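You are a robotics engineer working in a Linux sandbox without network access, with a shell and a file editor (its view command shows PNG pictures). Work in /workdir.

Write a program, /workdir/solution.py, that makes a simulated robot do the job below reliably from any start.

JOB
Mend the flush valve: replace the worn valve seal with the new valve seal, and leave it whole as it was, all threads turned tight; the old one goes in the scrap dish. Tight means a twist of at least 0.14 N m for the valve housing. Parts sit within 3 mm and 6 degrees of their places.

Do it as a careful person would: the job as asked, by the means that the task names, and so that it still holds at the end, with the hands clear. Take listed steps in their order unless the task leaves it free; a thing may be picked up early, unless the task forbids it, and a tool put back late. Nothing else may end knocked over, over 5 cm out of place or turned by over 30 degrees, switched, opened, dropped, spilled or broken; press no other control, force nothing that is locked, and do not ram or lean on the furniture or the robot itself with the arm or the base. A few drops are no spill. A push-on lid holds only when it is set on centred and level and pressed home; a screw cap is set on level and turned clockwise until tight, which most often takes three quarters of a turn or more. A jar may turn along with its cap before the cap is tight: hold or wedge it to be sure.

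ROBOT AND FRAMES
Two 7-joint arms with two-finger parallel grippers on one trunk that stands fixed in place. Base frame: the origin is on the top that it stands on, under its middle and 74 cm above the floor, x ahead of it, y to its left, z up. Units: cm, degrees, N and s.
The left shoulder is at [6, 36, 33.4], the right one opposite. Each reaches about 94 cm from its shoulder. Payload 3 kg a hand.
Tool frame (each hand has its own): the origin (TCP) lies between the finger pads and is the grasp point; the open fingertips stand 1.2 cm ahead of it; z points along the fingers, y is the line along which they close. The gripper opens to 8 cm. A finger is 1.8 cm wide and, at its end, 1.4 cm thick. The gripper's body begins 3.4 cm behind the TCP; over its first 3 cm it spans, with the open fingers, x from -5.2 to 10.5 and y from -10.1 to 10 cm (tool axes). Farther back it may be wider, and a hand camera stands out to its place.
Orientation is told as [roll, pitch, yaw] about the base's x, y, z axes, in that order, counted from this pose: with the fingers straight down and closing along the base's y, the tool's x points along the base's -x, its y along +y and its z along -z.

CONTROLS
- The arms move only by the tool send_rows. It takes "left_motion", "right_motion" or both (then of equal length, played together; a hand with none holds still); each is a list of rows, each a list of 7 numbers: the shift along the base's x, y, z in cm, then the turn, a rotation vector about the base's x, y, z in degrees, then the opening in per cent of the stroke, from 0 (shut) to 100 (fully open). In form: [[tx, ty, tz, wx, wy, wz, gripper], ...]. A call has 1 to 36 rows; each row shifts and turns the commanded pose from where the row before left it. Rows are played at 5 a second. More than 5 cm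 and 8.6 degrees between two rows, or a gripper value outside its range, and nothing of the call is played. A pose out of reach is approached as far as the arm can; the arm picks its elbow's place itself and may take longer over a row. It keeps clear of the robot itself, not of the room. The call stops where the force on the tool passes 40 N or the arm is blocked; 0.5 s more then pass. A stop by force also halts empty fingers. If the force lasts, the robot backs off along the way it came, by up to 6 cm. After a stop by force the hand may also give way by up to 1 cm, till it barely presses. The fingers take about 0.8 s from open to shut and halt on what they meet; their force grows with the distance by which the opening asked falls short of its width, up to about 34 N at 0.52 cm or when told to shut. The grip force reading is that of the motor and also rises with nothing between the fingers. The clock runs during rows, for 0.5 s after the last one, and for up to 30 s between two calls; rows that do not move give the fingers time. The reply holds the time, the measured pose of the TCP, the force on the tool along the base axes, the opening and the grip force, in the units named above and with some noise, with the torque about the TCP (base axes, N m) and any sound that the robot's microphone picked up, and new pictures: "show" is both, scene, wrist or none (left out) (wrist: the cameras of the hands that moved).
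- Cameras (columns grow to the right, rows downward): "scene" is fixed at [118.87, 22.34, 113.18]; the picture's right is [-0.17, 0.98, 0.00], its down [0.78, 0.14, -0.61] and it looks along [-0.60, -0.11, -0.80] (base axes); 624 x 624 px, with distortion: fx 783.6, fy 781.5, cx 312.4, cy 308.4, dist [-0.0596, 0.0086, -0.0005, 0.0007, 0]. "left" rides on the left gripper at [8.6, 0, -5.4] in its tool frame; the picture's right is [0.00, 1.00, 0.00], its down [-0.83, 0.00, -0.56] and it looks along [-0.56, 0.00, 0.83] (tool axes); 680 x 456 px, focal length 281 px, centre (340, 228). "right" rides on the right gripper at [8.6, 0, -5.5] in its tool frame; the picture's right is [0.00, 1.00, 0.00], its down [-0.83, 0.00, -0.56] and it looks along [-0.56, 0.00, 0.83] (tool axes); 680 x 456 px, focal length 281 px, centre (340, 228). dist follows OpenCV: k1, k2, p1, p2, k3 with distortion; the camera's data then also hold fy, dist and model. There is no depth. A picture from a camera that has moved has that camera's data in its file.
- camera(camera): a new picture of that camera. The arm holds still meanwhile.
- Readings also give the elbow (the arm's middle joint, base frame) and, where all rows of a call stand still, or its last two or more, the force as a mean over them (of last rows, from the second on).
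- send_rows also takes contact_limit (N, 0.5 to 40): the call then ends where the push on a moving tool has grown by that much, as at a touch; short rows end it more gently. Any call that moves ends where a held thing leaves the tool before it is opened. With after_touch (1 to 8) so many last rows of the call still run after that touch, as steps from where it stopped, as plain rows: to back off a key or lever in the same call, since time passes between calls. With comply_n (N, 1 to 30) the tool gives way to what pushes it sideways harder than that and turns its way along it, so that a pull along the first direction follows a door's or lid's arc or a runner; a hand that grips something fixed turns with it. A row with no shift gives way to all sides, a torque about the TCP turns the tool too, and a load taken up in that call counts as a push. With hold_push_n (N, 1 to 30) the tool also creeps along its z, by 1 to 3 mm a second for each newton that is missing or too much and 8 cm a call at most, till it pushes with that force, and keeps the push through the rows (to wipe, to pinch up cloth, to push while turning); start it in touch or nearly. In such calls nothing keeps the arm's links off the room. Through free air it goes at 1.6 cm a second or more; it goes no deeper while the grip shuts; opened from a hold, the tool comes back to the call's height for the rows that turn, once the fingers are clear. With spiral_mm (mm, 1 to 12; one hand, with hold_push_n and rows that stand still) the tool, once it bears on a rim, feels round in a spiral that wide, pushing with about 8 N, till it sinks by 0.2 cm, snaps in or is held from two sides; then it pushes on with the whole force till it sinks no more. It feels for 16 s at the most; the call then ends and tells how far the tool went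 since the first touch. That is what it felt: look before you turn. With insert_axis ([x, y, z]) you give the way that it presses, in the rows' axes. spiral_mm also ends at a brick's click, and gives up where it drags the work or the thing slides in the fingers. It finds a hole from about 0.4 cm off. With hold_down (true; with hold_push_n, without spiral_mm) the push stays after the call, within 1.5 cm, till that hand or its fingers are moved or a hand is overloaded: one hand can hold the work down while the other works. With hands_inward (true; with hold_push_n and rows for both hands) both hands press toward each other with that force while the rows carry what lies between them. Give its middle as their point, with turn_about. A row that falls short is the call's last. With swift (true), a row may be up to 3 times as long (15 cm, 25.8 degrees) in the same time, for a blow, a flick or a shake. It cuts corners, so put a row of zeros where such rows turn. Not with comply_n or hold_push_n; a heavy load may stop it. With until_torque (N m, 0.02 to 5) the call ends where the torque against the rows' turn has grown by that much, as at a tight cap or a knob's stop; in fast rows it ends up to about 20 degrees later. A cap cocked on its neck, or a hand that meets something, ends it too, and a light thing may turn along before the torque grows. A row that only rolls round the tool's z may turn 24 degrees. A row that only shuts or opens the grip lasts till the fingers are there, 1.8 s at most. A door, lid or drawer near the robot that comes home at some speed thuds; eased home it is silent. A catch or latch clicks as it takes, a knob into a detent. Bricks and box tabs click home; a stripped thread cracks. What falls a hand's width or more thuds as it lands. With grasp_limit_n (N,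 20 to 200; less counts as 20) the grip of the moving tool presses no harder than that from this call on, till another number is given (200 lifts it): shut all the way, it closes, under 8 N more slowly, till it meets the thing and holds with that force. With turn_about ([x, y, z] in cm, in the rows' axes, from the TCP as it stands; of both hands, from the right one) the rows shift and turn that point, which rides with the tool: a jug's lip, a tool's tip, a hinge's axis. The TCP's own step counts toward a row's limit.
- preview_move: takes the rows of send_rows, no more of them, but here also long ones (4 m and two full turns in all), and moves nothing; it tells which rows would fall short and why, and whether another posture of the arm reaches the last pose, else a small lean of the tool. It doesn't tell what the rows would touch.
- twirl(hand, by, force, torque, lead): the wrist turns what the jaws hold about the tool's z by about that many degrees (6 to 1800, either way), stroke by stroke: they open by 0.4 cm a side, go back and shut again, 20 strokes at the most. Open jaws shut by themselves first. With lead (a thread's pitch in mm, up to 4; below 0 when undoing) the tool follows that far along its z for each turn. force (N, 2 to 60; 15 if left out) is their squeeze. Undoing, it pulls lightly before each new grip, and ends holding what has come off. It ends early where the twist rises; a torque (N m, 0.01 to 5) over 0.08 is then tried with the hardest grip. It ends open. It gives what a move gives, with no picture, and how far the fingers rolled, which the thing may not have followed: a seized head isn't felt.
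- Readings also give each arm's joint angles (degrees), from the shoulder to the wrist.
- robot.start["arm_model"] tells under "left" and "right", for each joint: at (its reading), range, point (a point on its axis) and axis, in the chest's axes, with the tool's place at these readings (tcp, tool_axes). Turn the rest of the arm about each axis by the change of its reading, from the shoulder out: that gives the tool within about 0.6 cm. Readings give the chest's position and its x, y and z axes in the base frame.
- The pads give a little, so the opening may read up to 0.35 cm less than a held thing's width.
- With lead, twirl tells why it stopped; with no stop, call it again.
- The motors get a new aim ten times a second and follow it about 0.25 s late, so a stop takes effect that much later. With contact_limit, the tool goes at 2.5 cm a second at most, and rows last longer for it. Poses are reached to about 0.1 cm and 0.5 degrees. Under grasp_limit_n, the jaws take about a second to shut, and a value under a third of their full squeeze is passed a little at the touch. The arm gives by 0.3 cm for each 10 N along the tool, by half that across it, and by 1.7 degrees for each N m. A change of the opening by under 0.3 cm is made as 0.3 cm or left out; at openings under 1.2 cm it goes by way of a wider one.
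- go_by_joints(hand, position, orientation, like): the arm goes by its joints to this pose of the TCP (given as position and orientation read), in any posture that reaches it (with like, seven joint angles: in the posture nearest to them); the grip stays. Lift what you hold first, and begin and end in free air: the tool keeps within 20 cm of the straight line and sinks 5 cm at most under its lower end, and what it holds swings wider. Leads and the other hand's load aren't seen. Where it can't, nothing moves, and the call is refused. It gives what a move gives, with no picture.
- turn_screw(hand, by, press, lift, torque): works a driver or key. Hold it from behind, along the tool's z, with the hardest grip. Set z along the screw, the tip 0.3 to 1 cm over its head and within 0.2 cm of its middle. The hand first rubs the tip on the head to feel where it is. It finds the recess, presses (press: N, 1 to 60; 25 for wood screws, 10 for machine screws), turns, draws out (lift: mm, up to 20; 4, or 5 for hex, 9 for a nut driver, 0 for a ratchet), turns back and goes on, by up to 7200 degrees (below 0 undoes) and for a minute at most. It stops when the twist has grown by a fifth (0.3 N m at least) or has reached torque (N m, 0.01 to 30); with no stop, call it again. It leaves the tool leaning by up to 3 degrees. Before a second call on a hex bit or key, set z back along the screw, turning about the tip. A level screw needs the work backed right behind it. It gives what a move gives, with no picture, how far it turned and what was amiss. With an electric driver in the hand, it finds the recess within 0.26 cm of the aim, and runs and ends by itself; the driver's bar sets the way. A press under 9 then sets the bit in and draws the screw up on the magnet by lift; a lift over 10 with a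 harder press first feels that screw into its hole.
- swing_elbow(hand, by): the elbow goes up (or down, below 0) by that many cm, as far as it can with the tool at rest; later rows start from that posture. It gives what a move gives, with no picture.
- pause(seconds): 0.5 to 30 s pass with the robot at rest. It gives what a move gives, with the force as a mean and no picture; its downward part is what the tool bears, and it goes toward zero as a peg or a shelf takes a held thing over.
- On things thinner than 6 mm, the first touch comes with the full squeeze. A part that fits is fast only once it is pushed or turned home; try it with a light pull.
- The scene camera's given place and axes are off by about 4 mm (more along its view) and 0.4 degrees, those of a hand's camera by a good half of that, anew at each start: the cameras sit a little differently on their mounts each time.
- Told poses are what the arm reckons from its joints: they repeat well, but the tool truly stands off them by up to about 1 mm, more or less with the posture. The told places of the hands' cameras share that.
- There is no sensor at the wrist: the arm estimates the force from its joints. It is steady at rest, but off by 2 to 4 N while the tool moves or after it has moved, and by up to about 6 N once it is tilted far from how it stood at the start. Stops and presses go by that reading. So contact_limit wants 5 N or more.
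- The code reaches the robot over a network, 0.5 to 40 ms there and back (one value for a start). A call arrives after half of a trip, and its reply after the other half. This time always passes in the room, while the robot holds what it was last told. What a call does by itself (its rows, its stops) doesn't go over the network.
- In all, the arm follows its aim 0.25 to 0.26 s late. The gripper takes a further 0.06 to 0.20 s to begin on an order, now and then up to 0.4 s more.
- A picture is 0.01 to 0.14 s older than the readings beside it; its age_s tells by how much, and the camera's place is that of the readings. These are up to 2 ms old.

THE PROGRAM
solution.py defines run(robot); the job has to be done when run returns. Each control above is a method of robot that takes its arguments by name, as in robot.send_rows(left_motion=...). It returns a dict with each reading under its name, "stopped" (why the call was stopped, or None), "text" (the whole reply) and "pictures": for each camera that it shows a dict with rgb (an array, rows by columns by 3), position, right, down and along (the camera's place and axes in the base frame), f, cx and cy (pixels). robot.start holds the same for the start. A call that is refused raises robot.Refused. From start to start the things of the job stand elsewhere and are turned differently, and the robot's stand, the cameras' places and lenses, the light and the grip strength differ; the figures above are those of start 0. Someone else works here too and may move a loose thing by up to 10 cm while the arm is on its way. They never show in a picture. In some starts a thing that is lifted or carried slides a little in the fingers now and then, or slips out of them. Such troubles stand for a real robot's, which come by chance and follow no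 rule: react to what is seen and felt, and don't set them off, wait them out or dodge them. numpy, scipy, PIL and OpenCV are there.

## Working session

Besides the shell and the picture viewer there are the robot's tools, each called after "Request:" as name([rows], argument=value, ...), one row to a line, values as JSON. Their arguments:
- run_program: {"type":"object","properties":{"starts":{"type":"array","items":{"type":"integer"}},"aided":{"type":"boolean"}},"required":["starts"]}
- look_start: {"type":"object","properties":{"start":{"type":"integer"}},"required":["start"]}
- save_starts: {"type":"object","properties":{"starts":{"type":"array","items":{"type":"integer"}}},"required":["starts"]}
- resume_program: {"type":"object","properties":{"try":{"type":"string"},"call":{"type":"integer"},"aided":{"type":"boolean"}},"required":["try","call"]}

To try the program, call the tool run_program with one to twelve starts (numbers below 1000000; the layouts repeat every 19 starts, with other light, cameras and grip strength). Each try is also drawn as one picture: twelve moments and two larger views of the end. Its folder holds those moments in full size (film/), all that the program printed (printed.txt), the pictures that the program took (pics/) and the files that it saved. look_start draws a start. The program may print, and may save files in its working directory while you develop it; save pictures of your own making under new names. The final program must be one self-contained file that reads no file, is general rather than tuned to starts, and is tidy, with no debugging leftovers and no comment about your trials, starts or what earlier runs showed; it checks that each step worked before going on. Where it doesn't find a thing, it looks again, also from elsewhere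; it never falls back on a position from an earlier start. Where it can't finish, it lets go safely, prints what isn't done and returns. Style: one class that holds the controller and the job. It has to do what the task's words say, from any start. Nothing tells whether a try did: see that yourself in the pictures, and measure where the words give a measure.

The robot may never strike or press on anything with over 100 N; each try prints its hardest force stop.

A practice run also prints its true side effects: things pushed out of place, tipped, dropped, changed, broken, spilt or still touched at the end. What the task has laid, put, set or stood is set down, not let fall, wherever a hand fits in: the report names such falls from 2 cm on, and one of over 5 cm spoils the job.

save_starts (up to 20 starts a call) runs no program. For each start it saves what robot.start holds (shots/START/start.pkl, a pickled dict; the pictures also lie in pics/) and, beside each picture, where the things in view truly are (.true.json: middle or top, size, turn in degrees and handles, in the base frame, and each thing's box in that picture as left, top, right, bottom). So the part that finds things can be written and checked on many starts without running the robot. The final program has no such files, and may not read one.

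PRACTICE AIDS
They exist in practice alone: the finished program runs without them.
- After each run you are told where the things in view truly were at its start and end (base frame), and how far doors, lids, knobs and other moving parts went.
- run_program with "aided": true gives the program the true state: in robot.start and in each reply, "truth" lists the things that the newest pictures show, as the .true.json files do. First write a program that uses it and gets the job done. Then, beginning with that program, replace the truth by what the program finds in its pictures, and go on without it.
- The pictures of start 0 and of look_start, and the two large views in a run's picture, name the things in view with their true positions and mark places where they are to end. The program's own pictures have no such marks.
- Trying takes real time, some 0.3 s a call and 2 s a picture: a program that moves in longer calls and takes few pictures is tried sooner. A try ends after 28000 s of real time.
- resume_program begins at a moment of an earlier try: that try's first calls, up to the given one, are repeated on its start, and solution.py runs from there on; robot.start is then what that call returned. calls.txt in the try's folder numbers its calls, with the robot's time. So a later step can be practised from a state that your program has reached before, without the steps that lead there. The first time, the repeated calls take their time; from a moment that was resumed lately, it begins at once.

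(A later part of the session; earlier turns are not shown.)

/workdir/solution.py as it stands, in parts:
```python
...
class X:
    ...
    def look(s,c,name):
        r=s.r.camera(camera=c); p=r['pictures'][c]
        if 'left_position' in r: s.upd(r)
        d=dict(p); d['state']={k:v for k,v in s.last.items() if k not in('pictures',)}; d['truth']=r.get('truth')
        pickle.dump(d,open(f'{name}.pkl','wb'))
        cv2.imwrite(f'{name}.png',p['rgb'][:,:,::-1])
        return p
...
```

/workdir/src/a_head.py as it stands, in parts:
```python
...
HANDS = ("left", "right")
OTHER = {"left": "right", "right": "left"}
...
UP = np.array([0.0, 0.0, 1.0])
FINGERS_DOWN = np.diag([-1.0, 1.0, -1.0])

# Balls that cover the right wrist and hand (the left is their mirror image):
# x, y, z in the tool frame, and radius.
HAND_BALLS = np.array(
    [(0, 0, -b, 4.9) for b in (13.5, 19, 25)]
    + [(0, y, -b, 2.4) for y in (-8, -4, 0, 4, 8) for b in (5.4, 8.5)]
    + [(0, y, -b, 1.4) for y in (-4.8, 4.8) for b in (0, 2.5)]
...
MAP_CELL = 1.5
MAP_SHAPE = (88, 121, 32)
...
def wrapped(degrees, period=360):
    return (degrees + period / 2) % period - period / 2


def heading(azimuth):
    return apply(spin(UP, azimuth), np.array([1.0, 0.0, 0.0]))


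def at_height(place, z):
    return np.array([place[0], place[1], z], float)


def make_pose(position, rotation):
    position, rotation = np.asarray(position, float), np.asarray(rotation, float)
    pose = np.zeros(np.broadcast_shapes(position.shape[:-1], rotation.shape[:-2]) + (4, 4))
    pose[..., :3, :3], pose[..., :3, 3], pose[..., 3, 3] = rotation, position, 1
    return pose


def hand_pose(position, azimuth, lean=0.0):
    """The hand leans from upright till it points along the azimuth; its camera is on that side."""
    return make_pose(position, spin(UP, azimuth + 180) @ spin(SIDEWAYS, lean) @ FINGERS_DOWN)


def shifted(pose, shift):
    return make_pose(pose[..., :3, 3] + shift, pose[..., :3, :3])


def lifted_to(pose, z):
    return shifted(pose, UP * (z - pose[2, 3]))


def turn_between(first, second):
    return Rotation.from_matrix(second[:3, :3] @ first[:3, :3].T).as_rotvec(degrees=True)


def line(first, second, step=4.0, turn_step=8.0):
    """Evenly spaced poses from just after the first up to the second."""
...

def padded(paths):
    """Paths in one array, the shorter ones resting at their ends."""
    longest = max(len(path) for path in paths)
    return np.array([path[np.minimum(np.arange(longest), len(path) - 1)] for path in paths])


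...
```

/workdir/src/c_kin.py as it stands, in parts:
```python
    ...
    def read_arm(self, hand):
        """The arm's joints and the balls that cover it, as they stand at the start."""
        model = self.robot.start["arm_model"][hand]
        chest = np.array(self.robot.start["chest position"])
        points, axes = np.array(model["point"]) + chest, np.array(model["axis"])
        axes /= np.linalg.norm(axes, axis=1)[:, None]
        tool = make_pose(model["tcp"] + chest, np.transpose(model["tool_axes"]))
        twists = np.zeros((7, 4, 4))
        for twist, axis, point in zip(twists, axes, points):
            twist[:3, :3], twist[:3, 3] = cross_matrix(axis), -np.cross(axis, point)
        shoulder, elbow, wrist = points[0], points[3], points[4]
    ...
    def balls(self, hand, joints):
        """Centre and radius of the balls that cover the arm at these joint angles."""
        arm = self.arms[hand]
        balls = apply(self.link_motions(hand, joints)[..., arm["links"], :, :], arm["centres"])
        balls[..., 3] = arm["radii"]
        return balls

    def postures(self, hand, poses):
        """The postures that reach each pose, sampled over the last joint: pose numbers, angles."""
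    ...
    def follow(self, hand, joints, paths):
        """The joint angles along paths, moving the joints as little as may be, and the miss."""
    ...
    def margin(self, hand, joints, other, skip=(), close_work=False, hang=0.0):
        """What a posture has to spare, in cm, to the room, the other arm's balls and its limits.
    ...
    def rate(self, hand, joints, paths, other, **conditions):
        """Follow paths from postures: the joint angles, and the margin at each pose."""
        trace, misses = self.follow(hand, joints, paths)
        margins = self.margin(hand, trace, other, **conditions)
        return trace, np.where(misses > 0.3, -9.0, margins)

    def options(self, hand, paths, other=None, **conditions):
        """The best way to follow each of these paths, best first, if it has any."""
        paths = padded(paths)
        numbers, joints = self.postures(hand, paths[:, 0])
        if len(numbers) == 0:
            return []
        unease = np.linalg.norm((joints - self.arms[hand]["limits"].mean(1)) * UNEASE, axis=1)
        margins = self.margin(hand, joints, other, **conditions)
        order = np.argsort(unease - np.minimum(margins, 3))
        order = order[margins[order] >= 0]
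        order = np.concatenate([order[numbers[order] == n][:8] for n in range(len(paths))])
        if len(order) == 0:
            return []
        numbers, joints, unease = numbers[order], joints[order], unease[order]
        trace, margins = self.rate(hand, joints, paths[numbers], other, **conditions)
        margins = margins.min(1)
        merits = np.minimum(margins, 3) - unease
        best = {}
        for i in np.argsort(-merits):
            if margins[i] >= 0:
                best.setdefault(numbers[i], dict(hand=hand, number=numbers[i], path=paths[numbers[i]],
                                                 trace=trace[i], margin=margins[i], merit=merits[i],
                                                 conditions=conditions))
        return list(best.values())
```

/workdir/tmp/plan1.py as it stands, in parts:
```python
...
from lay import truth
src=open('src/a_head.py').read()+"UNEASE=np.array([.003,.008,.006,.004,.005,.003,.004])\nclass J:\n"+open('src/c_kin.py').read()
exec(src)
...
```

View /workdir/start0/pics/000_scene.png

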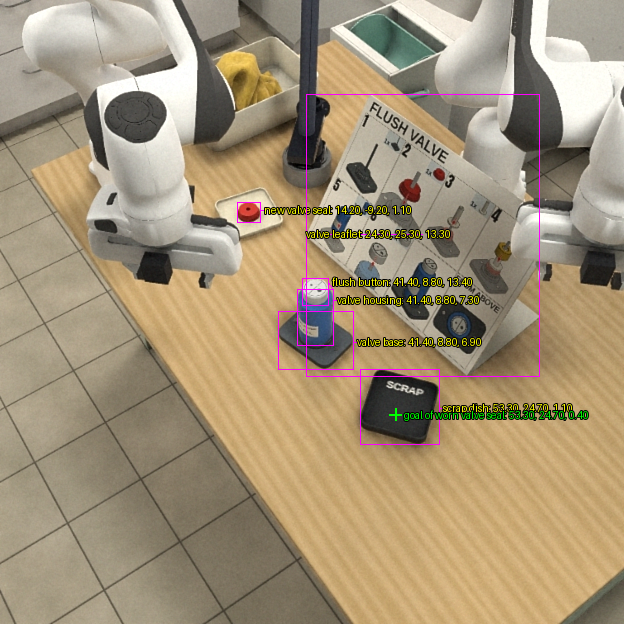

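```bash
cd /workdir; python - <<'E'
s=open('src/a_head.py').read()
s=s.replace('''FINGERS_DOWN = np.diag([-1.0, 1.0, -1.0])
''','''FINGERS_DOWN = np.diag([-1.0, 1.0, -1.0])
AZIMUTHS = np.arange(0.0, 360.0, 15.0)
STIFFNESS = 21.0  # N for each cm that the arm and the pads give along the tool
UNEASE = np.array([0.003, 0.008, 0.006, 0.004, 0.005, 0.003, 0.004])  # a degree off mid-range
REST = (25.0, 66.0, 46.0)  # where the left hand waits; the right one waits opposite
LOOKOUTS = [(24.0, 8.0, 46.0), (55.0, 5.0, 44.0), (52.0, 42.0, 44.0)]
''')
s=s.replace('''def shifted(pose, shift):''','''def stance(pose):
    """The azimuth and the lean of a hand."""
    azimuth = np.degrees(np.arctan2(pose[1, 1], pose[0, 1])) + 90
    return azimuth, np.degrees(np.arctan2(pose[:3, 2] @ heading(azimuth), -pose[2, 2]))


def on_side(hand, point):
    return np.multiply(point, (1, 1 if hand == "left" else -1, 1))


def shifted(pose, shift):''')
s=s.replace('''def padded(paths):''','''def sweep(pivot, first, second, long_way):
    """Poses that swing round an upright pivot, the hand turning the short or the long way."""
    ends = []
    for pose in (first, second):
        x, y, _ = pose[:3, 3] - pivot
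        ends.append(np.array([np.hypot(x, y), np.degrees(np.arctan2(y, x)), pose[2, 3], *stance(pose)]))
    change = ends[1] - ends[0]
    twist = wrapped(change[3] - change[1])
    change[3] = change[1] + twist - 360 * np.sign(twist) * long_way
    around = np.radians(change[1]) * max(ends[0][0], ends[1][0])
    count = int(max(np.linalg.norm([change[0], around, change[2]]) / 4, np.hypot(*change[3:]) / 7.5)) + 1
    radius, bearing, z, azimuth, lean = (ends[0] + np.linspace(0, 1, count + 1)[:, None] * change).T
    points = at_height(pivot, 0) + radius[:, None] * heading(bearing) + z[:, None] * UP
    return hand_pose(points, azimuth, lean)


def padded(paths):''')
open('src/a_head.py','w').write(s)
E
cat > src/b_init.py <<'E'


class ValveJob:
    """The controller of the two arms, and the job that they do."""

    def __init__(self, robot):
        self.robot = robot
        self.reading = dict(robot.start)
        self.arms = {hand: self.read_arm(hand) for hand in HANDS}
        self.aim = {hand: self.pose(hand) for hand in HANDS}
        self.opening = dict.fromkeys(HANDS, 100.0)
        self.hang = dict.fromkeys(HANDS, 0.0)
        self.places = {}
        self.free_space = np.zeros(MAP_SHAPE) + np.arange(MAP_SHAPE[2]) * MAP_CELL - 28

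    # ------------------------------------------------------------------ readings

    def pose(self, hand):
        turn = Rotation.from_euler("xyz", self.reading[hand + "_orientation"], degrees=True)
        return make_pose(self.reading[hand + "_position"], turn.as_matrix() @ FINGERS_DOWN)

    def joints(self, hand):
        return np.array(self.reading[hand + "_joint angles"])

    def width(self, hand):
        return self.reading[hand + "_gripper_width"]

    def standing(self, hand):
        return self.balls(hand, self.joints(hand))

E
cat > src/d_motion.py <<'E'

    # ------------------------------------------------------------------ moving

    def send(self, hand, poses, **options):
        """Lead the hand through poses, one a row. Tells why it stopped, if it did."""
        for first in range(0, len(poses), 36):
            rows = []
            for pose in poses[first:first + 36]:
                aim, self.aim[hand] = self.aim[hand], pose
                rows.append([*(pose[:3, 3] - aim[:3, 3]), *turn_between(aim, pose), self.opening[hand]])
            reply = self.robot.send_rows(**{hand + "_motion": np.round(rows, 4).tolist()}, **options)
            self.reading.update(reply)
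            if reply["stopped"]:
                self.aim[hand] = self.pose(hand)
                return reply["stopped"]
        return None

    def glide(self, hand, poses):
        """Follow poses through free air."""
        stopped = self.send(hand, np.concatenate([poses, poses[-1:]]))
        self.aim[hand] = self.pose(hand)
        if stopped:
            raise RuntimeError(f"the {hand} hand was stopped on its way: {stopped}")

    def move(self, hand, pose, step=4.0):
        self.glide(hand, line(self.aim[hand], pose, step))

    def travel(self, option):
        """Bring a hand to the start of a planned path, in a posture that can follow it."""
        hand, goal = option["hand"], option["path"][0]
        for attempt in range(3):
            route = self.route(option) if attempt < 2 else None
            if route is None:
                self.change_posture(option)
            else:
                self.glide(hand, route)
            miss = np.linalg.norm(self.pose(hand)[:3] - goal[:3], axis=0) @ (10, 10, 0, 1)
            if miss < 2 and self.fitness(option, self.joints(hand)[None])[0] >= 0:
                return
        raise RuntimeError(f"the {hand} hand does not get to its work")

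    def fitness(self, option, joints):
        """What there is to spare when the option's path is begun from these postures."""
        paths = np.repeat(option["path"][None], len(joints), 0)
        _, margins = self.rate(option["hand"], joints, paths, option["other"], **option["conditions"])
        return margins.min(1) - min(option["margin"] - 1.0, 0.0)

    def route(self, option):
        """The shortest safe rows to the start of a planned path, if there are any."""
        hand, start, goal = option["hand"], self.aim[option["hand"]], option["path"][0]
        routes = []
        for height, long_way in itertools.product((0, 26, 34, 42, 50), (False, True)):
            first, second = (lifted_to(pose, max(pose[2, 3], height)) for pose in (start, goal))
            across = sweep(self.arms[hand]["points"][0], first, second, long_way)
            routes.append(np.concatenate([line(start, across[0]), across[1:], line(second, goal)]))
        other, hang = self.standing(OTHER[hand]), self.hang[hand]
        joints = np.tile(self.joints(hand), (len(routes), 1))
        trace, margins = self.rate(hand, joints, padded(routes), other, hang=hang)
        ends = np.minimum(self.margin(hand, joints[0], other, hang=hang), margins[:, -1])
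        spare = margins.min(1) - np.clip(ends - 0.5, -3, 0)
        safe = np.minimum(spare, self.fitness(option, trace[:, -1]))
        merits = np.minimum(safe, 2) - np.array([len(route) for route in routes]) / 20
        return routes[np.argmax(np.where(safe >= 0, merits, -np.inf))] if safe.max() >= 0 else None

    def change_posture(self, option):
        """Rise, go by the joints to above the start of a planned path, and come down to it."""
        hand, start, goal = option["hand"], self.aim[option["hand"]], option["path"][0]
        other, hang = self.standing(OTHER[hand]), self.hang[hand]
        ways = []
        for height in (34, 40, 46, 52, 58):
            ups = [line(pose, lifted_to(pose, max(pose[2, 3], height))) for pose in (start, goal)]
            joints = np.array([self.joints(hand), option["trace"][0]])
            trace, margins = self.rate(hand, joints, padded(ups), other, hang=hang)
            swing = self.margin(hand, np.linspace(*trace[:, -1], 30), other, hang=hang).min()
            if margins.min() > -3:
                ways.append((min(swing, 3) + height / 50, ups, trace[1, -1]))
        if not ways:
            raise RuntimeError(f"the {hand} arm has no room to change its posture")
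        _, (rise, above), posture = max(ways, key=lambda way: way[0])
        self.glide(hand, rise)
        angles = Rotation.from_matrix(goal[:3, :3] @ FINGERS_DOWN).as_euler("xyz", degrees=True)
        reply = self.robot.go_by_joints(hand=hand, position=above[-1, :3, 3].tolist(),
                                        orientation=angles.tolist(), like=posture.tolist())
        self.reading.update(reply)
        self.aim[hand] = self.pose(hand)
        if reply["stopped"]:
            raise RuntimeError(f"the {hand} arm was stopped on its way: {reply['stopped']}")
        self.move(hand, goal)

    def go_to(self, hand, poses):
        """Go to whichever of these poses suits the arm best."""
        options = self.options(hand, [pose[None] for pose in poses], self.standing(OTHER[hand]))
        if not options:
            raise RuntimeError(f"the {hand} hand has nowhere to go")
        self.travel(min(options, key=self.effort))

    def effort(self, option):
        return np.abs(option["trace"][0] - self.joints(option["hand"])).max() / 60 - option["merit"]

    def rest(self, hand):
        spot = on_side(hand, REST)
        if np.linalg.norm(self.pose(hand)[:3, 3] - spot) > 2:
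            self.go_to(hand, hand_pose(spot, AZIMUTHS))
E
sed -i 's/conditions=conditions))/other=other, conditions=conditions))/' src/c_kin.py
cat > dev/s1.py <<'E'

import pickle, time
class Dev(ValveJob):
    def shot(s,c,name):
        r=s.robot.camera(camera=c); s.reading.update(r); d=dict(r['pictures'][c])
        d['state']={k:v for k,v in s.reading.items() if k not in('pictures','arm_model','truth')}; d['truth']=r.get('truth')
        pickle.dump(d,open(f'{name}.pkl','wb'))
    def glide(s,hand,poses):
        tr,_=s.follow(hand,s.joints(hand)[None],poses[None])
        super().glide(hand,poses)
        print('glide',hand,len(poses),'t',s.reading['clock'],s.pose(hand)[:3,3],'err',np.round(s.pose(hand)[:3,3]-poses[-1][:3,3],2),'q',s.joints(hand),'dq',np.round(s.joints(hand)-tr[0,-1]))
    def change_posture(s,o):
        print('POSTURE',o['hand'],s.joints(o['hand']),'->',np.round(o['trace'][0]))
        super().change_posture(o)
def run(robot):
    j=Dev(robot); t0=time.time()
    for h in HANDS: j.move(h,lifted_to(j.pose(h),44))
    j.rest('left')
    for h in HANDS[::-1]:
        for k,spot in enumerate(LOOKOUTS):
            try:
                j.go_to(h,hand_pose(on_side(h,spot),AZIMUTHS,34))
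                j.shot(h,f'{h}{k}')
            except RuntimeError as e: print('FAIL',h,k,e)
        j.rest(h)
    j.shot('scene','scene')
    print('real',time.time()-t0)
E
cat > tmp/build.sh <<'E'
#!/bin/bash
cd /workdir; cat src/[a-y]_*.py ${1:-src/z_run.py} > solution.py; python -m py_compile solution.py && wc -l solution.py
E
chmod +x tmp/build.sh; tmp/build.sh dev/s1.py
```

```text
498 solution.py
```

Request:
run_program(starts=[0,15], aided=true)

```text
start 0: the program ran to its end; ended at 34 s after 18 calls; force stops 0; side effects: none; picture: runs/020_start0/film.png
truly, at the start (base frame, cm): valve base middle [41.4, 8.8, 6.9], turned 59.0 degrees; new valve seal middle [14.2, -9.2, 1.1], turned 34.0 degrees; valve housing middle [41.4, 8.8, 7.3], turned 59.0 degrees; flush button middle [41.4, 8.8, 13.4], turned 59.0 degrees; scrap dish top [53.3, 24.7, 0.4], turned -98.0 degrees; scrap dish middle [53.3, 24.7, 1.1], turned 82.0 degrees; valve leaflet middle [24.3, 25.3, 13.3], turned 50.0 degrees
truly, at the end (base frame, cm): valve base middle [41.4, 8.8, 6.9], turned 59.0 degrees; new valve seal middle [14.2, -9.2, 1.1], turned 34.0 degrees; valve housing middle [41.4, 8.8, 7.3], turned 59.0 degrees; flush button middle [41.4, 8.8, 13.4], turned 59.0 degrees; scrap dish top [53.3, 24.7, 0.4], turned -98.0 degrees
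glide left 3 t 1.4 [49.64 45.3  44.03] err [-0.02 -0.07  0.03] q [-12.9 -20.7   0.7 124.5   0.3  76.1 -12.2] dq [ 0. -0. -0.  0. -0. -0.  0.]
glide right 4 t 2.9 [53.96 -9.19 44.02] err [ 0.   -0.01  0.02] q [ 23.6  -2.5   5.5 105.6   0.2  76.9  29. ] dq [-0. -0.  0.  0. -0. -0. -0.]
glide left 12 t 6.2 [25.04 66.07 45.98] err [ 0.04  0.07 -0.02] q [-27.2 -40.6 -22.1 134.1 -14.3  84.5 -42.9] dq [ 1.  0. -0. -0. -0. -0.  0.]
glide right 12 t 9.3 [24.01 -7.96 45.93] err [ 0.01  0.04 -0.07] q [ 38.  -18.5  17.1 116.7   1.5 114.8  -6.9] dq [-1. -0.  1.  0.  0. -0.  0.]
glide right 11 t 12.4 [55.02 -5.07 44.09] err [ 0.02 -0.07  0.09] q [ 31.5  18.1  12.8  79.1 -28.8 106.5 -48.3] dq [-1. -0.  1.  0. -0. -0. -0.]
glide right 13 t 15.9 [ 51.95 -41.97  43.97] err [-0.05  0.03 -0.03] q [ 10.1 -11.8  -3.8 117.8 -32.3  88.6 -63.4] dq [-0.  0.  0. -0. -0.  0.  0.]
glide right 13 t 19.3 [ 25.05 -65.93  45.92] err [ 0.05  0.07 -0.08] q [ -5.5 -49.4 -35.4 133.4 -26.   89.6 -90.2] dq [ 3. -2. -1.  0. -2.  0.  2.]
glide left 20 t 24.1 [24.01  8.01 45.98] err [ 0.01  0.01 -0.02] q [ 13.1 -23.1  37.3 116.6   5.4 115.3 -15.4] dq [ 1.  0. -1.  0. -0. -0. -0.]
glide left 11 t 27.2 [54.98  5.01 43.98] err [-0.02  0.01 -0.02] q [ 10.9  22.3  40.2  77.8 -36.6 110.7 -42.9] dq [-1.  0.  1. -0. -0.  0.  0.]
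glide left 13 t 30.7 [52.   41.96 43.95] err [ 0.   -0.04 -0.05] q [-15.4 -12.8  19.2 118.5 -28.1  85.6 -66.9] dq [ 3.  0. -3.  0. -1.  0.  1.]
glide left 13 t 34.1 [24.99 65.98 46.07] err [-0.01 -0.02  0.07] q [-37.3 -38.7 -14.9 134.4  -9.5  83.4 -78. ] dq [-1.  0.  1.  0.  1. -0. -1.]
real 42.55479335784912

start 15: the program ran to its end; ended at 34 s after 18 calls; force stops 0; side effects: none; picture: runs/020_start15/film.png
truly, at the start (base frame, cm): valve base middle [21.4, 17.5, 6.9], turned -158.0 degrees; new valve seal middle [20.4, 42.4, 1.1], turned -123.0 degrees; valve housing middle [21.4, 17.5, 7.3], turned -158.0 degrees; flush button middle [21.4, 17.5, 13.4], turned -158.0 degrees; scrap dish top [18.2, -19.7, 0.4], turned 88.0 degrees; valve leaflet middle [45.8, 14.4, 13.3], turned -72.0 degrees; spares tray middle [20.4, 42.4, 0.6], turned -123.0 degrees; yellow t-shirt middle [40.9, 64.9, 4.2], its own corners (two of the hem, then the upper outer ends) [[40.9, 72.3, 0.5], [42.3, 65.0, 0.5], [31.6, 59.6, 0.5], [49.4, 69.9, 0.5]], the middle of its top edge [40.0, 57.0, 1.1], 19% lying open; small washing basket middle [41.0, 65.0, 4.3], turned 180.0 degrees
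truly, at the end (base frame, cm): valve base middle [21.4, 17.5, 6.9], turned -158.0 degrees; new valve seal middle [20.4, 42.4, 1.1], turned -123.0 degrees; valve housing middle [21.4, 17.5, 7.3], turned -158.0 degrees; flush button middle [21.4, 17.5, 13.4], turned -158.0 degrees; scrap dish top [18.2, -19.7, 0.4], turned 88.0 degrees; yellow t-shirt middle [40.9, 64.9, 4.2], its own corners (two of the hem, then the upper outer ends) [[40.9, 72.3, 0.5], [42.3, 65.0, 0.5], [31.6, 59.6, 0.5], [49.4, 69.9, 0.5]], the middle of its top edge [40.0, 57.0, 1.1], 19% lying open
glide left 3 t 1.4 [31.82 41.8  43.99] err [-0.06  0.02 -0.01] q [  0.4 -55.6  -8.4 147.5  -7.   87.8  -4.2] dq [-0. -0.  0.  0.  0.  0. -0.]
glide right 3 t 2.7 [55.67 -1.31 44.01] err [-0.04 -0.04  0.01] q [30.4  8.   4.9 92.5 -0.7 79.6 35.4] dq [-0. -0.  0.  0. -0.  0.  0.]
glide left 10 t 5.5 [25.02 65.98 45.98] err [ 0.02 -0.02 -0.02] q [ -7.6 -47.9 -34.3 133.2 -24.7  89.3 -31.8] dq [-0.  0.  0.  0.  0. -0.  0.]
glide right 12 t 8.9 [24.01 -8.04 46.03] err [ 0.01 -0.04  0.03] q [ 38.5 -18.5  13.  116.9   7.2 115.    5.4] dq [-1. -0.  1. -0.  0.  0. -0.]
glide right 11 t 12.0 [55.04 -4.97 43.92] err [ 0.04  0.03 -0.08] q [ 33.   24.2   9.8  69.2 -23.5 115.1 -36.9] dq [-1.  0.  1. -0. -0.  0.  0.]
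glide right 13 t 15.4 [ 51.97 -41.94  44.02] err [-0.03  0.06  0.02] q [  9.7  -2.2  -6.3 105.  -22.7 103.2 -41.4] dq [-0.  0.  1. -0. -0.  0.  0.]
glide right 13 t 18.8 [ 24.99 -66.    46.02] err [-0.01  0.    0.02] q [-13.  -45.3 -31.2 133.4 -21.6  87.8 -35.2] dq [ 3. -1. -2. -0. -2.  1.  2.]
glide left 20 t 23.6 [24.03  7.97 46.01] err [ 0.03 -0.03  0.01] q [ 30.7 -19.3  19.5 117.    8.3 115.1   3.5] dq [-1. -0.  1.  0.  0. -0. -0.]
glide left 11 t 26.7 [55.04  5.05 44.04] err [0.04 0.05 0.04] q [ 28.1  25.   16.9  68.6 -26.2 116.4 -35.3] dq [ 0.  0.  0. -0. -0.  0. -0.]
glide left 14 t 30.3 [51.98 41.98 44.02] err [-0.02 -0.02  0.02] q [ -2.    5.5  -7.5  93.7   3.9 114.4   5.8] dq [ 0. -0. -0.  0. -0. -0.  0.]
glide left 13 t 33.8 [25.   66.   45.99] err [ 0.    0.   -0.01] q [-25.6 -41.1 -23.3 134.1 -14.7  84.9  17.5] dq [ 1. -0. -1. -0. -0.  0.  0.]
real 42.662455797195435
```

```bash
cd /workdir; python - <<'E'
s=open('dev/s1.py').read()
s=s.replace("        print('glide',","        if abs(s.joints(hand)-tr[0,-1]).max()>6: print('glide',")
open('dev/s1.py','w').write(s)
E
tmp/build.sh dev/s1.py; python - <<'E'
import pickle,cv2,numpy as np
for r in ['020_start0','020_start15']:
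    ims=[pickle.load(open(f'/workdir/runs/{r}/{h}{k}.pkl','rb'))['rgb'][:,:,::-1] for h in('right','left') for k in range(3)]
    cv2.imwrite(f'/workdir/tmp/m{r[9:]}.png',np.vstack([np.hstack(ims[:3]),np.hstack(ims[3:])]))
E
```

```text
498 solution.py
```

Request:
run_program(starts=[1,2,3,4,5,6,7,8,9], aided=true)

```text
start 1: the program ran to its end; ended at 35 s after 18 calls; force stops 0; side effects: none; picture: runs/021_start1/film.png
truly, at the start (base frame, cm): valve base middle [34.0, -1.1, 6.9], turned 23.0 degrees; new valve seal middle [20.2, -15.6, 1.1], turned 16.0 degrees; valve housing middle [34.0, -1.1, 7.3], turned 23.0 degrees; flush button middle [34.0, -1.1, 13.4], turned 23.0 degrees; scrap dish top [59.7, 22.8, 0.4], turned -121.0 degrees; scrap dish middle [59.7, 22.8, 1.1], turned 59.0 degrees; valve leaflet middle [25.1, 22.1, 13.3], turned 32.0 degrees
truly, at the end (base frame, cm): valve base middle [34.0, -1.1, 6.9], turned 23.0 degrees; new valve seal middle [20.2, -15.6, 1.1], turned 16.0 degrees; valve housing middle [34.0, -1.1, 7.3], turned 23.0 degrees; flush button middle [34.0, -1.1, 13.4], turned 23.0 degrees; scrap dish top [59.7, 22.8, 0.4], turned -121.0 degrees
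real 47.56730246543884

start 2: the program ran to its end; ended at 33 s after 18 calls; force stops 0; side effects: none; picture: runs/021_start2/film.png
truly, at the start (base frame, cm): valve base middle [9.1, 18.9, 6.9], turned -55.0 degrees; new valve seal middle [22.7, 36.3, 1.1], turned -78.0 degrees; valve housing middle [9.1, 18.9, 7.3], turned -55.0 degrees; flush button middle [9.1, 18.9, 13.4], turned -55.0 degrees; scrap dish top [19.9, -15.8, 0.4], turned 70.0 degrees; yellow t-shirt middle [40.9, 65.0, 4.2], its own corners (two of the hem, then the upper outer ends) [[40.8, 72.3, 0.5], [42.3, 65.0, 0.5], [31.5, 59.6, 0.5], [49.4, 69.9, 0.5]], the middle of its top edge [40.0, 57.0, 1.1], 19% lying open; small washing basket middle [41.0, 65.0, 4.3], turned -180.0 degrees; valve leaflet middle [45.5, -0.9, 13.3], turned -76.0 degrees; spares tray middle [22.7, 36.3, 0.6], turned -78.0 degrees
truly, at the end (base frame, cm): valve base middle [9.1, 18.9, 6.9], turned -55.0 degrees; new valve seal middle [22.7, 36.3, 1.1], turned -78.0 degrees; valve housing middle [9.1, 18.9, 7.3], turned -55.0 degrees; flush button middle [9.1, 18.9, 13.4], turned -55.0 degrees; scrap dish top [19.9, -15.8, 0.4], turned 70.0 degrees; yellow t-shirt middle [40.9, 65.0, 4.2], its own corners (two of the hem, then the upper outer ends) [[40.8, 72.3, 0.5], [42.3, 65.0, 0.5], [31.5, 59.6, 0.5], [49.4, 69.9, 0.5]], the middle of its top edge [40.0, 57.0, 1.1], 19% lying open
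real 45.00679588317871

start 3: the program ran to its end; ended at 35 s after 18 calls; force stops 0; side effects: none; picture: runs/021_start3/film.png
truly, at the start (base frame, cm): valve base middle [43.0, 8.7, 6.9], turned 98.0 degrees; new valve seal middle [17.7, -12.9, 1.1], turned 45.0 degrees; valve housing middle [43.0, 8.7, 7.3], turned 98.0 degrees; flush button middle [43.0, 8.7, 13.4], turned 98.0 degrees; scrap dish top [58.3, 24.4, 0.4], turned -110.0 degrees; valve leaflet middle [24.6, 24.5, 13.3], turned 31.0 degrees; scrap dish middle [58.3, 24.4, 1.1], turned 70.0 degrees
truly, at the end (base frame, cm): valve base middle [43.0, 8.7, 6.9], turned 98.0 degrees; new valve seal middle [17.7, -12.9, 1.1], turned 45.0 degrees; valve housing middle [43.0, 8.7, 7.3], turned 98.0 degrees; flush button middle [43.0, 8.7, 13.4], turned 98.0 degrees; scrap dish top [58.3, 24.4, 0.4], turned -110.0 degrees
real 42.658018827438354

start 4: the program ran to its end; ended at 35 s after 18 calls; force stops 0; side effects: none; picture: runs/021_start4/film.png
truly, at the start (base frame, cm): valve base middle [40.2, -4.9, 6.9], turned 25.0 degrees; new valve seal middle [16.6, -14.4, 1.1], turned 43.0 degrees; valve housing middle [40.2, -4.9, 7.3], turned 25.0 degrees; flush button middle [40.2, -4.9, 13.4], turned 25.0 degrees; scrap dish top [65.1, 27.0, 0.4], turned -123.0 degrees; valve leaflet middle [29.0, 26.2, 13.3], turned 47.0 degrees; scrap dish middle [65.1, 27.0, 1.1], turned 57.0 degrees
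truly, at the end (base frame, cm): valve base middle [40.2, -4.9, 6.9], turned 25.0 degrees; new valve seal middle [16.6, -14.4, 1.1], turned 43.0 degrees; valve housing middle [40.2, -4.9, 7.3], turned 25.0 degrees; flush button middle [40.2, -4.9, 13.4], turned 25.0 degrees; scrap dish top [65.1, 27.0, 0.4], turned -123.0 degrees
real 44.19304847717285

start 5: the program ran to its end; ended at 33 s after 18 calls; force stops 0; side effects: none; picture: runs/021_start5/film.png
truly, at the start (base frame, cm): valve base middle [6.8, 16.5, 6.9], turned -104.0 degrees; new valve seal middle [19.9, 40.4, 1.1], turned -77.0 degrees; valve housing middle [6.8, 16.5, 7.3], turned -104.0 degrees; flush button middle [6.8, 16.5, 13.4], turned -104.0 degrees; scrap dish top [17.9, -19.9, 0.4], turned 127.0 degrees; valve leaflet middle [45.5, 12.2, 13.3], turned -110.0 degrees; yellow t-shirt middle [40.9, 64.9, 4.2], its own corners (two of the hem, then the upper outer ends) [[40.9, 72.3, 0.5], [42.3, 65.0, 0.5], [31.6, 59.6, 0.5], [49.4, 69.9, 0.5]], the middle of its top edge [40.0, 57.0, 1.1], 19% lying open; small washing basket middle [41.0, 65.0, 4.3], turned 180.0 degrees
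truly, at the end (base frame, cm): valve base middle [6.8, 16.5, 6.9], turned -104.0 degrees; new valve seal middle [19.9, 40.4, 1.1], turned -77.0 degrees; valve housing middle [6.8, 16.5, 7.3], turned -104.0 degrees; flush button middle [6.8, 16.5, 13.4], turned -104.0 degrees; scrap dish top [17.9, -19.9, 0.4], turned 127.0 degrees; yellow t-shirt middle [40.9, 64.9, 4.2], its own corners (two of the hem, then the upper outer ends) [[40.9, 72.3, 0.5], [42.3, 65.0, 0.5], [31.6, 59.6, 0.5], [49.4, 69.9, 0.5]], the middle of its top edge [40.0, 57.0, 1.1], 19% lying open
real 44.256996154785156

start 6: the program ran to its end; ended at 35 s after 18 calls; force stops 0; side effects: none; picture: runs/021_start6/film.png
truly, at the start (base frame, cm): valve base middle [42.7, -4.4, 6.9], turned 73.0 degrees; new valve seal middle [16.9, -14.5, 1.1], turned 31.0 degrees; valve housing middle [42.7, -4.4, 7.3], turned 73.0 degrees; flush button middle [42.7, -4.4, 13.4], turned 73.0 degrees; scrap dish top [65.3, 27.8, 0.4], turned -136.0 degrees; valve leaflet middle [32.5, 30.0, 13.3], turned 59.0 degrees; scrap dish middle [65.3, 27.8, 1.1], turned 44.0 degrees
truly, at the end (base frame, cm): valve base middle [42.7, -4.4, 6.9], turned 73.0 degrees; new valve seal middle [16.9, -14.5, 1.1], turned 31.0 degrees; valve housing middle [42.7, -4.4, 7.3], turned 73.0 degrees; flush button middle [42.7, -4.4, 13.4], turned 73.0 degrees; scrap dish top [65.3, 27.8, 0.4], turned -136.0 degrees
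real 47.517457485198975

start 7: the program ran to its end; ended at 37 s after 18 calls; force stops 0; side effects: none; picture: runs/021_start7/film.png
truly, at the start (base frame, cm): valve base middle [49.1, -17.4, 6.9], turned 92.0 degrees; new valve seal middle [44.1, -32.6, 1.1], turned 105.0 degrees; valve housing middle [49.1, -17.4, 7.3], turned 92.0 degrees; flush button middle [49.1, -17.4, 13.4], turned 92.0 degrees; scrap dish top [39.8, 26.0, 0.4], turned -125.0 degrees; scrap dish middle [39.8, 26.0, 1.1], turned 55.0 degrees; spares tray middle [44.1, -32.6, 0.6], turned 105.0 degrees
truly, at the end (base frame, cm): valve base middle [49.1, -17.4, 6.9], turned 92.0 degrees; new valve seal middle [44.1, -32.6, 1.1], turned 105.0 degrees; valve housing middle [49.1, -17.4, 7.3], turned 92.0 degrees; flush button middle [49.1, -17.4, 13.4], turned 92.0 degrees; scrap dish top [39.8, 26.0, 0.4], turned -125.0 degrees; yellow t-shirt middle [24.1, -59.9, 4.2], its own corners (two of the hem, then the upper outer ends) [[24.1, -67.3, 0.5], [22.7, -60.0, 0.5], [33.4, -54.6, 0.5], [15.6, -64.9, 0.5]], the middle of its top edge [25.0, -52.0, 1.1], 19% lying open; small washing basket middle [24.0, -60.0, 4.3], turned 0.0 degrees
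real 47.24479126930237

start 8: the program ran to its end; ended at 35 s after 18 calls; force stops 0; side effects: none; picture: runs/021_start8/film.png
truly, at the start (base frame, cm): valve base middle [53.0, 8.9, 6.9], turned 95.0 degrees; new valve seal middle [23.6, -14.9, 1.1], turned 40.0 degrees; valve housing middle [53.0, 8.9, 7.3], turned 95.0 degrees; flush button middle [53.0, 8.9, 13.4], turned 95.0 degrees; scrap dish top [62.5, 26.8, 0.4], turned -123.0 degrees; scrap dish middle [62.5, 26.8, 1.1], turned 57.0 degrees; valve leaflet middle [25.0, 19.5, 13.3], turned 32.0 degrees
truly, at the end (base frame, cm): valve base middle [53.0, 8.9, 6.9], turned 95.0 degrees; new valve seal middle [23.6, -14.9, 1.1], turned 40.0 degrees; valve housing middle [53.0, 8.9, 7.3], turned 95.0 degrees; flush button middle [53.0, 8.9, 13.4], turned 95.0 degrees; scrap dish top [62.5, 26.8, 0.4], turned -123.0 degrees
real 47.128090620040894

start 9: the program ran to its end; ended at 37 s after 18 calls; force stops 0; side effects: none; picture: runs/021_start9/film.png
truly, at the start (base frame, cm): valve base middle [35.6, 3.6, 6.9], turned 17.0 degrees; new valve seal middle [11.2, -18.6, 1.1], turned 8.0 degrees; valve housing middle [35.6, 3.6, 7.3], turned 17.0 degrees; flush button middle [35.6, 3.6, 13.4], turned 17.0 degrees; scrap dish top [51.7, 19.3, 0.4], turned -142.0 degrees; scrap dish middle [51.7, 19.3, 1.1], turned 38.0 degrees; valve leaflet middle [23.7, 24.0, 13.3], turned 59.0 degrees
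truly, at the end (base frame, cm): valve base middle [35.6, 3.6, 6.9], turned 17.0 degrees; new valve seal middle [11.2, -18.6, 1.1], turned 8.0 degrees; valve housing middle [35.6, 3.6, 7.3], turned 17.0 degrees; flush button middle [35.6, 3.6, 13.4], turned 17.0 degrees; scrap dish top [51.7, 19.3, 0.4], turned -142.0 degrees
real 52.31528306007385
```

View /workdir/tmp/m15.png

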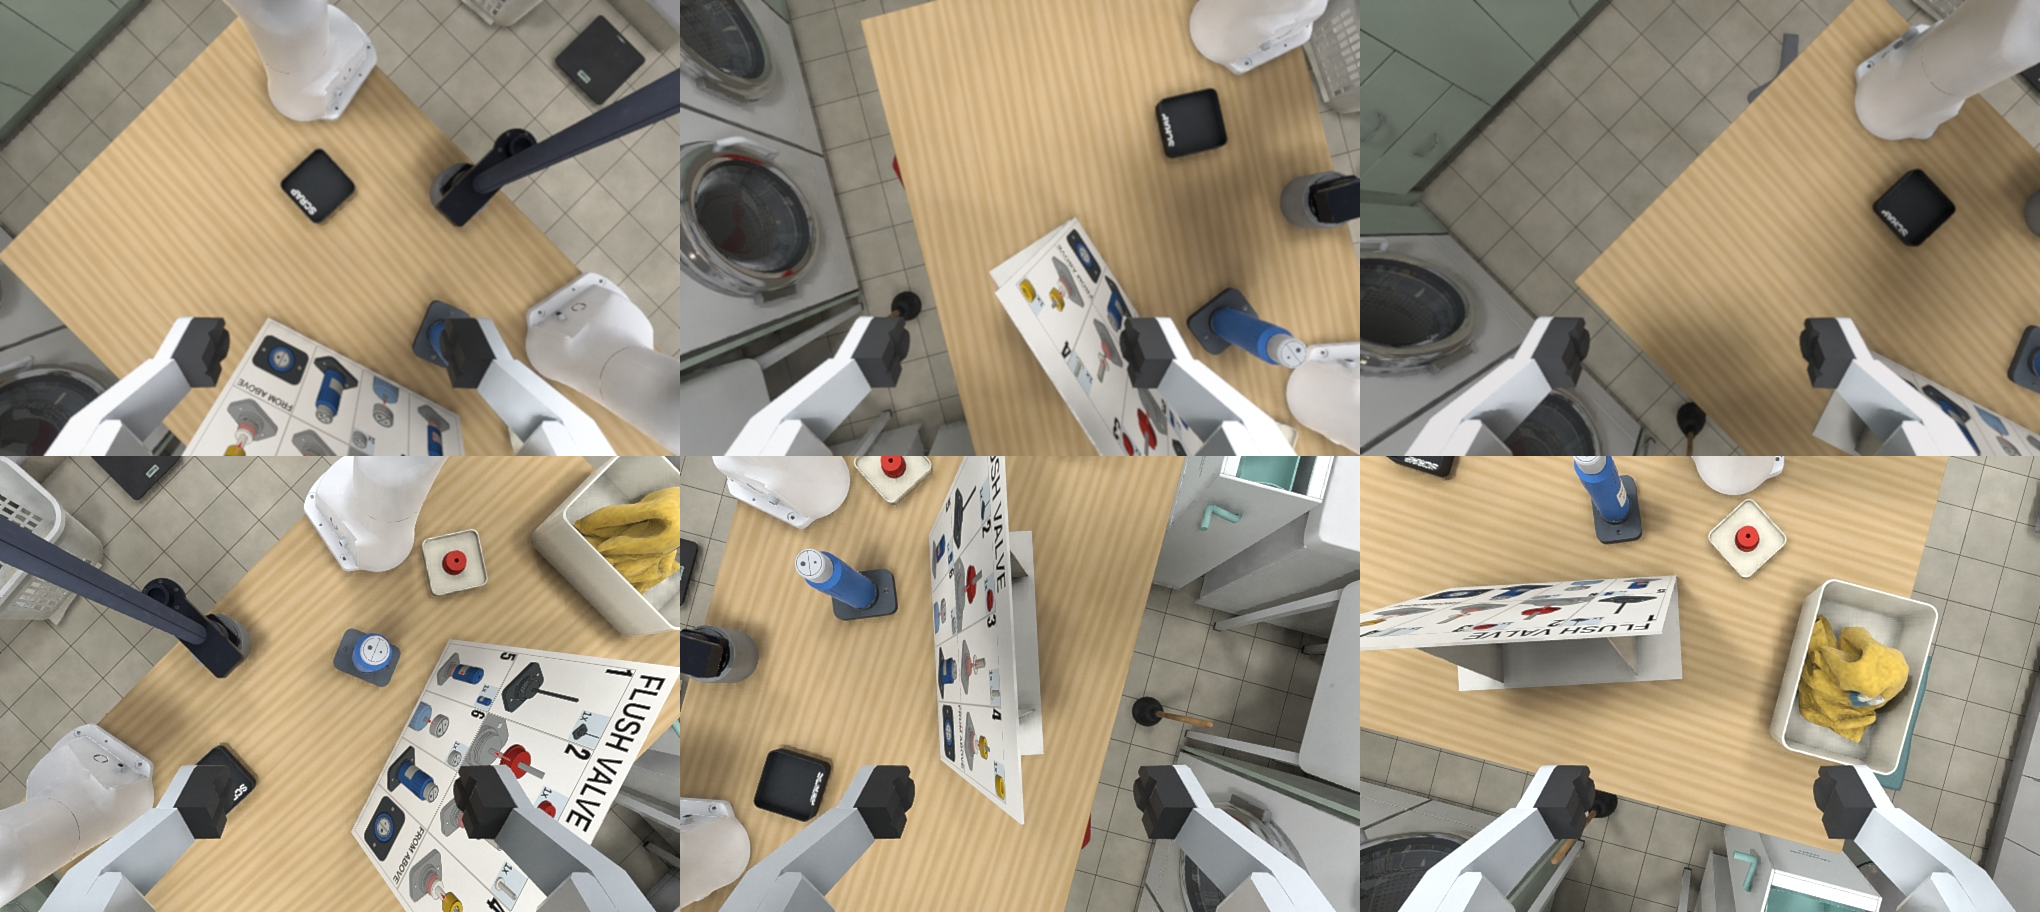

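Request:
run_program(starts=[10,11,12,13,14,16,17,18], aided=true)

```text
start 10: the program ran to its end; ended at 35 s after 18 calls; force stops 0; side effects: none; picture: runs/022_start10/film.png
truly, at the start (base frame, cm): valve base middle [40.9, 5.9, 6.9], turned 38.0 degrees; new valve seal middle [13.7, -9.4, 1.1], turned 8.0 degrees; valve housing middle [40.9, 5.9, 7.3], turned 38.0 degrees; flush button middle [40.9, 5.9, 13.4], turned 38.0 degrees; scrap dish top [56.1, 25.9, 0.4], turned -115.0 degrees; valve leaflet middle [32.0, 32.0, 13.3], turned 41.0 degrees; scrap dish middle [56.1, 25.9, 1.1], turned 65.0 degrees
truly, at the end (base frame, cm): valve base middle [40.9, 5.9, 6.9], turned 38.0 degrees; new valve seal middle [13.7, -9.4, 1.1], turned 8.0 degrees; valve housing middle [40.9, 5.9, 7.3], turned 38.0 degrees; flush button middle [40.9, 5.9, 13.4], turned 38.0 degrees; scrap dish top [56.1, 25.9, 0.4], turned -115.0 degrees
real 47.04623198509216

start 11: the program ran to its end; ended at 37 s after 18 calls; force stops 0; side effects: none; picture: runs/022_start11/film.png
truly, at the start (base frame, cm): valve base middle [52.6, -14.5, 6.9], turned 105.0 degrees; new valve seal middle [45.1, -35.7, 1.1], turned 99.0 degrees; valve housing middle [52.6, -14.5, 7.3], turned 105.0 degrees; flush button middle [52.6, -14.5, 13.4], turned 105.0 degrees; scrap dish top [43.6, 16.0, 0.4], turned -109.0 degrees; spares tray middle [45.1, -35.7, 0.6], turned 99.0 degrees; scrap dish middle [43.6, 16.0, 1.1], turned 71.0 degrees
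truly, at the end (base frame, cm): valve base middle [52.6, -14.5, 6.9], turned 105.0 degrees; new valve seal middle [45.1, -35.7, 1.1], turned 99.0 degrees; valve housing middle [52.6, -14.5, 7.3], turned 105.0 degrees; flush button middle [52.6, -14.5, 13.4], turned 105.0 degrees; scrap dish top [43.6, 16.0, 0.4], turned -109.0 degrees; yellow t-shirt middle [24.1, -59.9, 4.2], its own corners (two of the hem, then the upper outer ends) [[24.1, -67.3, 0.5], [22.7, -60.0, 0.5], [33.4, -54.6, 0.5], [15.6, -64.9, 0.5]], the middle of its top edge [25.0, -52.0, 1.1], 19% lying open; small washing basket middle [24.0, -60.0, 4.3], turned 0.0 degrees
real 47.458688497543335

start 12: the program ran to its end; ended at 34 s after 18 calls; force stops 0; side effects: none; picture: runs/022_start12/film.png
truly, at the start (base frame, cm): valve base middle [38.9, 10.3, 6.9], turned 6.0 degrees; new valve seal middle [18.7, -14.6, 1.1], turned 71.0 degrees; valve housing middle [38.9, 10.3, 7.3], turned 6.0 degrees; flush button middle [38.9, 10.3, 13.4], turned 6.0 degrees; scrap dish top [60.2, 26.5, 0.4], turned -113.0 degrees; valve leaflet middle [23.2, 24.0, 13.3], turned 43.0 degrees; scrap dish middle [60.2, 26.5, 1.1], turned 67.0 degrees
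truly, at the end (base frame, cm): valve base middle [38.9, 10.3, 6.9], turned 6.0 degrees; new valve seal middle [18.7, -14.6, 1.1], turned 71.0 degrees; valve housing middle [38.9, 10.3, 7.3], turned 6.0 degrees; flush button middle [38.9, 10.3, 13.4], turned 6.0 degrees; scrap dish top [60.2, 26.5, 0.4], turned -113.0 degrees
real 42.73069524765015

start 13: the program ran to its end; ended at 37 s after 18 calls; force stops 0; side effects: none; picture: runs/022_start13/film.png
truly, at the start (base frame, cm): valve base middle [44.1, 1.4, 6.9], turned 61.0 degrees; new valve seal middle [11.4, -17.5, 1.1], turned 13.0 degrees; valve housing middle [44.1, 1.4, 7.3], turned 61.0 degrees; flush button middle [44.1, 1.4, 13.4], turned 61.0 degrees; scrap dish top [54.5, 16.8, 0.4], turned -115.0 degrees; scrap dish middle [54.5, 16.8, 1.1], turned 65.0 degrees; valve leaflet middle [22.8, 19.1, 13.3], turned 60.0 degrees
truly, at the end (base frame, cm): valve base middle [44.1, 1.4, 6.9], turned 61.0 degrees; new valve seal middle [11.4, -17.5, 1.1], turned 13.0 degrees; valve housing middle [44.1, 1.4, 7.3], turned 61.0 degrees; flush button middle [44.1, 1.4, 13.4], turned 61.0 degrees; scrap dish top [54.5, 16.8, 0.4], turned -115.0 degrees
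real 47.21577191352844

start 14: the program ran to its end; ended at 37 s after 18 calls; force stops 0; side effects: none; picture: runs/022_start14/film.png
truly, at the start (base frame, cm): valve base middle [48.3, -7.7, 6.9], turned 98.0 degrees; new valve seal middle [53.0, -37.9, 1.1], turned 119.0 degrees; valve housing middle [48.3, -7.7, 7.3], turned 98.0 degrees; flush button middle [48.3, -7.7, 13.4], turned 98.0 degrees; scrap dish top [20.4, 3.2, 0.4], turned -41.0 degrees; spares tray middle [53.0, -37.9, 0.6], turned 119.0 degrees; valve leaflet middle [19.1, -23.1, 13.3], turned 135.0 degrees
truly, at the end (base frame, cm): valve base middle [48.3, -7.7, 6.9], turned 98.0 degrees; new valve seal middle [53.0, -37.9, 1.1], turned 119.0 degrees; valve housing middle [48.3, -7.7, 7.3], turned 98.0 degrees; flush button middle [48.3, -7.7, 13.4], turned 98.0 degrees; scrap dish top [20.4, 3.2, 0.4], turned -41.0 degrees
real 49.91634202003479

start 16: the program ran to its end; ended at 36 s after 18 calls; force stops 0; side effects: none; picture: runs/022_start16/film.png
truly, at the start (base frame, cm): valve base middle [49.8, -15.3, 6.9], turned 46.0 degrees; new valve seal middle [39.6, -35.1, 1.1], turned 62.0 degrees; valve housing middle [49.8, -15.3, 7.3], turned 46.0 degrees; flush button middle [49.8, -15.3, 13.4], turned 46.0 degrees; scrap dish top [46.8, 24.8, 0.4], turned -105.0 degrees; spares tray middle [39.6, -35.1, 0.6], turned 62.0 degrees; scrap dish middle [46.8, 24.8, 1.1], turned 75.0 degrees; valve leaflet middle [22.7, 5.3, 13.3], turned 97.0 degrees
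truly, at the end (base frame, cm): valve base middle [49.8, -15.3, 6.9], turned 46.0 degrees; new valve seal middle [39.6, -35.1, 1.1], turned 62.0 degrees; valve housing middle [49.8, -15.3, 7.3], turned 46.0 degrees; flush button middle [49.8, -15.3, 13.4], turned 46.0 degrees; scrap dish top [46.8, 24.8, 0.4], turned -105.0 degrees; yellow t-shirt middle [24.1, -59.9, 4.2], its own corners (two of the hem, then the upper outer ends) [[24.1, -67.3, 0.5], [22.7, -60.0, 0.5], [33.4, -54.6, 0.5], [15.6, -64.9, 0.5]], the middle of its top edge [25.0, -52.0, 1.1], 19% lying open; small washing basket middle [24.0, -60.0, 4.3], turned 0.0 degrees
real 45.4137077331543

start 17: the program ran to its end; ended at 35 s after 18 calls; force stops 0; side effects: none; picture: runs/022_start17/film.png
truly, at the start (base frame, cm): valve base middle [53.2, 8.0, 6.9], turned 98.0 degrees; new valve seal middle [25.0, -13.0, 1.1], turned 33.0 degrees; valve housing middle [53.2, 8.0, 7.3], turned 98.0 degrees; flush button middle [53.2, 8.0, 13.4], turned 98.0 degrees; scrap dish top [62.8, 29.4, 0.4], turned -147.0 degrees; scrap dish middle [62.8, 29.4, 1.1], turned 33.0 degrees; valve leaflet middle [24.7, 20.6, 13.3], turned 30.0 degrees; spares tray middle [25.0, -13.0, 0.6], turned 33.0 degrees
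truly, at the end (base frame, cm): valve base middle [53.2, 8.0, 6.9], turned 98.0 degrees; new valve seal middle [25.0, -13.0, 1.1], turned 33.0 degrees; valve housing middle [53.2, 8.0, 7.3], turned 98.0 degrees; flush button middle [53.2, 8.0, 13.4], turned 98.0 degrees; scrap dish top [62.8, 29.4, 0.4], turned -147.0 degrees
real 48.16888904571533

start 18: the program ran to its end; ended at 35 s after 18 calls; force stops 0; side effects: none; picture: runs/022_start18/film.png
truly, at the start (base frame, cm): valve base middle [27.8, 3.9, 6.9], turned 78.0 degrees; new valve seal middle [14.5, -10.7, 1.1], turned 52.0 degrees; valve housing middle [27.8, 3.9, 7.3], turned 78.0 degrees; flush button middle [27.8, 3.9, 13.4], turned 78.0 degrees; scrap dish top [54.7, 27.0, 0.4], turned -121.0 degrees; scrap dish middle [54.7, 27.0, 1.1], turned 59.0 degrees; valve leaflet middle [22.9, 25.2, 13.3], turned 47.0 degrees
truly, at the end (base frame, cm): valve base middle [27.8, 3.9, 6.9], turned 78.0 degrees; new valve seal middle [14.5, -10.7, 1.1], turned 52.0 degrees; valve housing middle [27.8, 3.9, 7.3], turned 78.0 degrees; flush button middle [27.8, 3.9, 13.4], turned 78.0 degrees; scrap dish top [54.7, 27.0, 0.4], turned -121.0 degrees
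real 46.356701135635376
```

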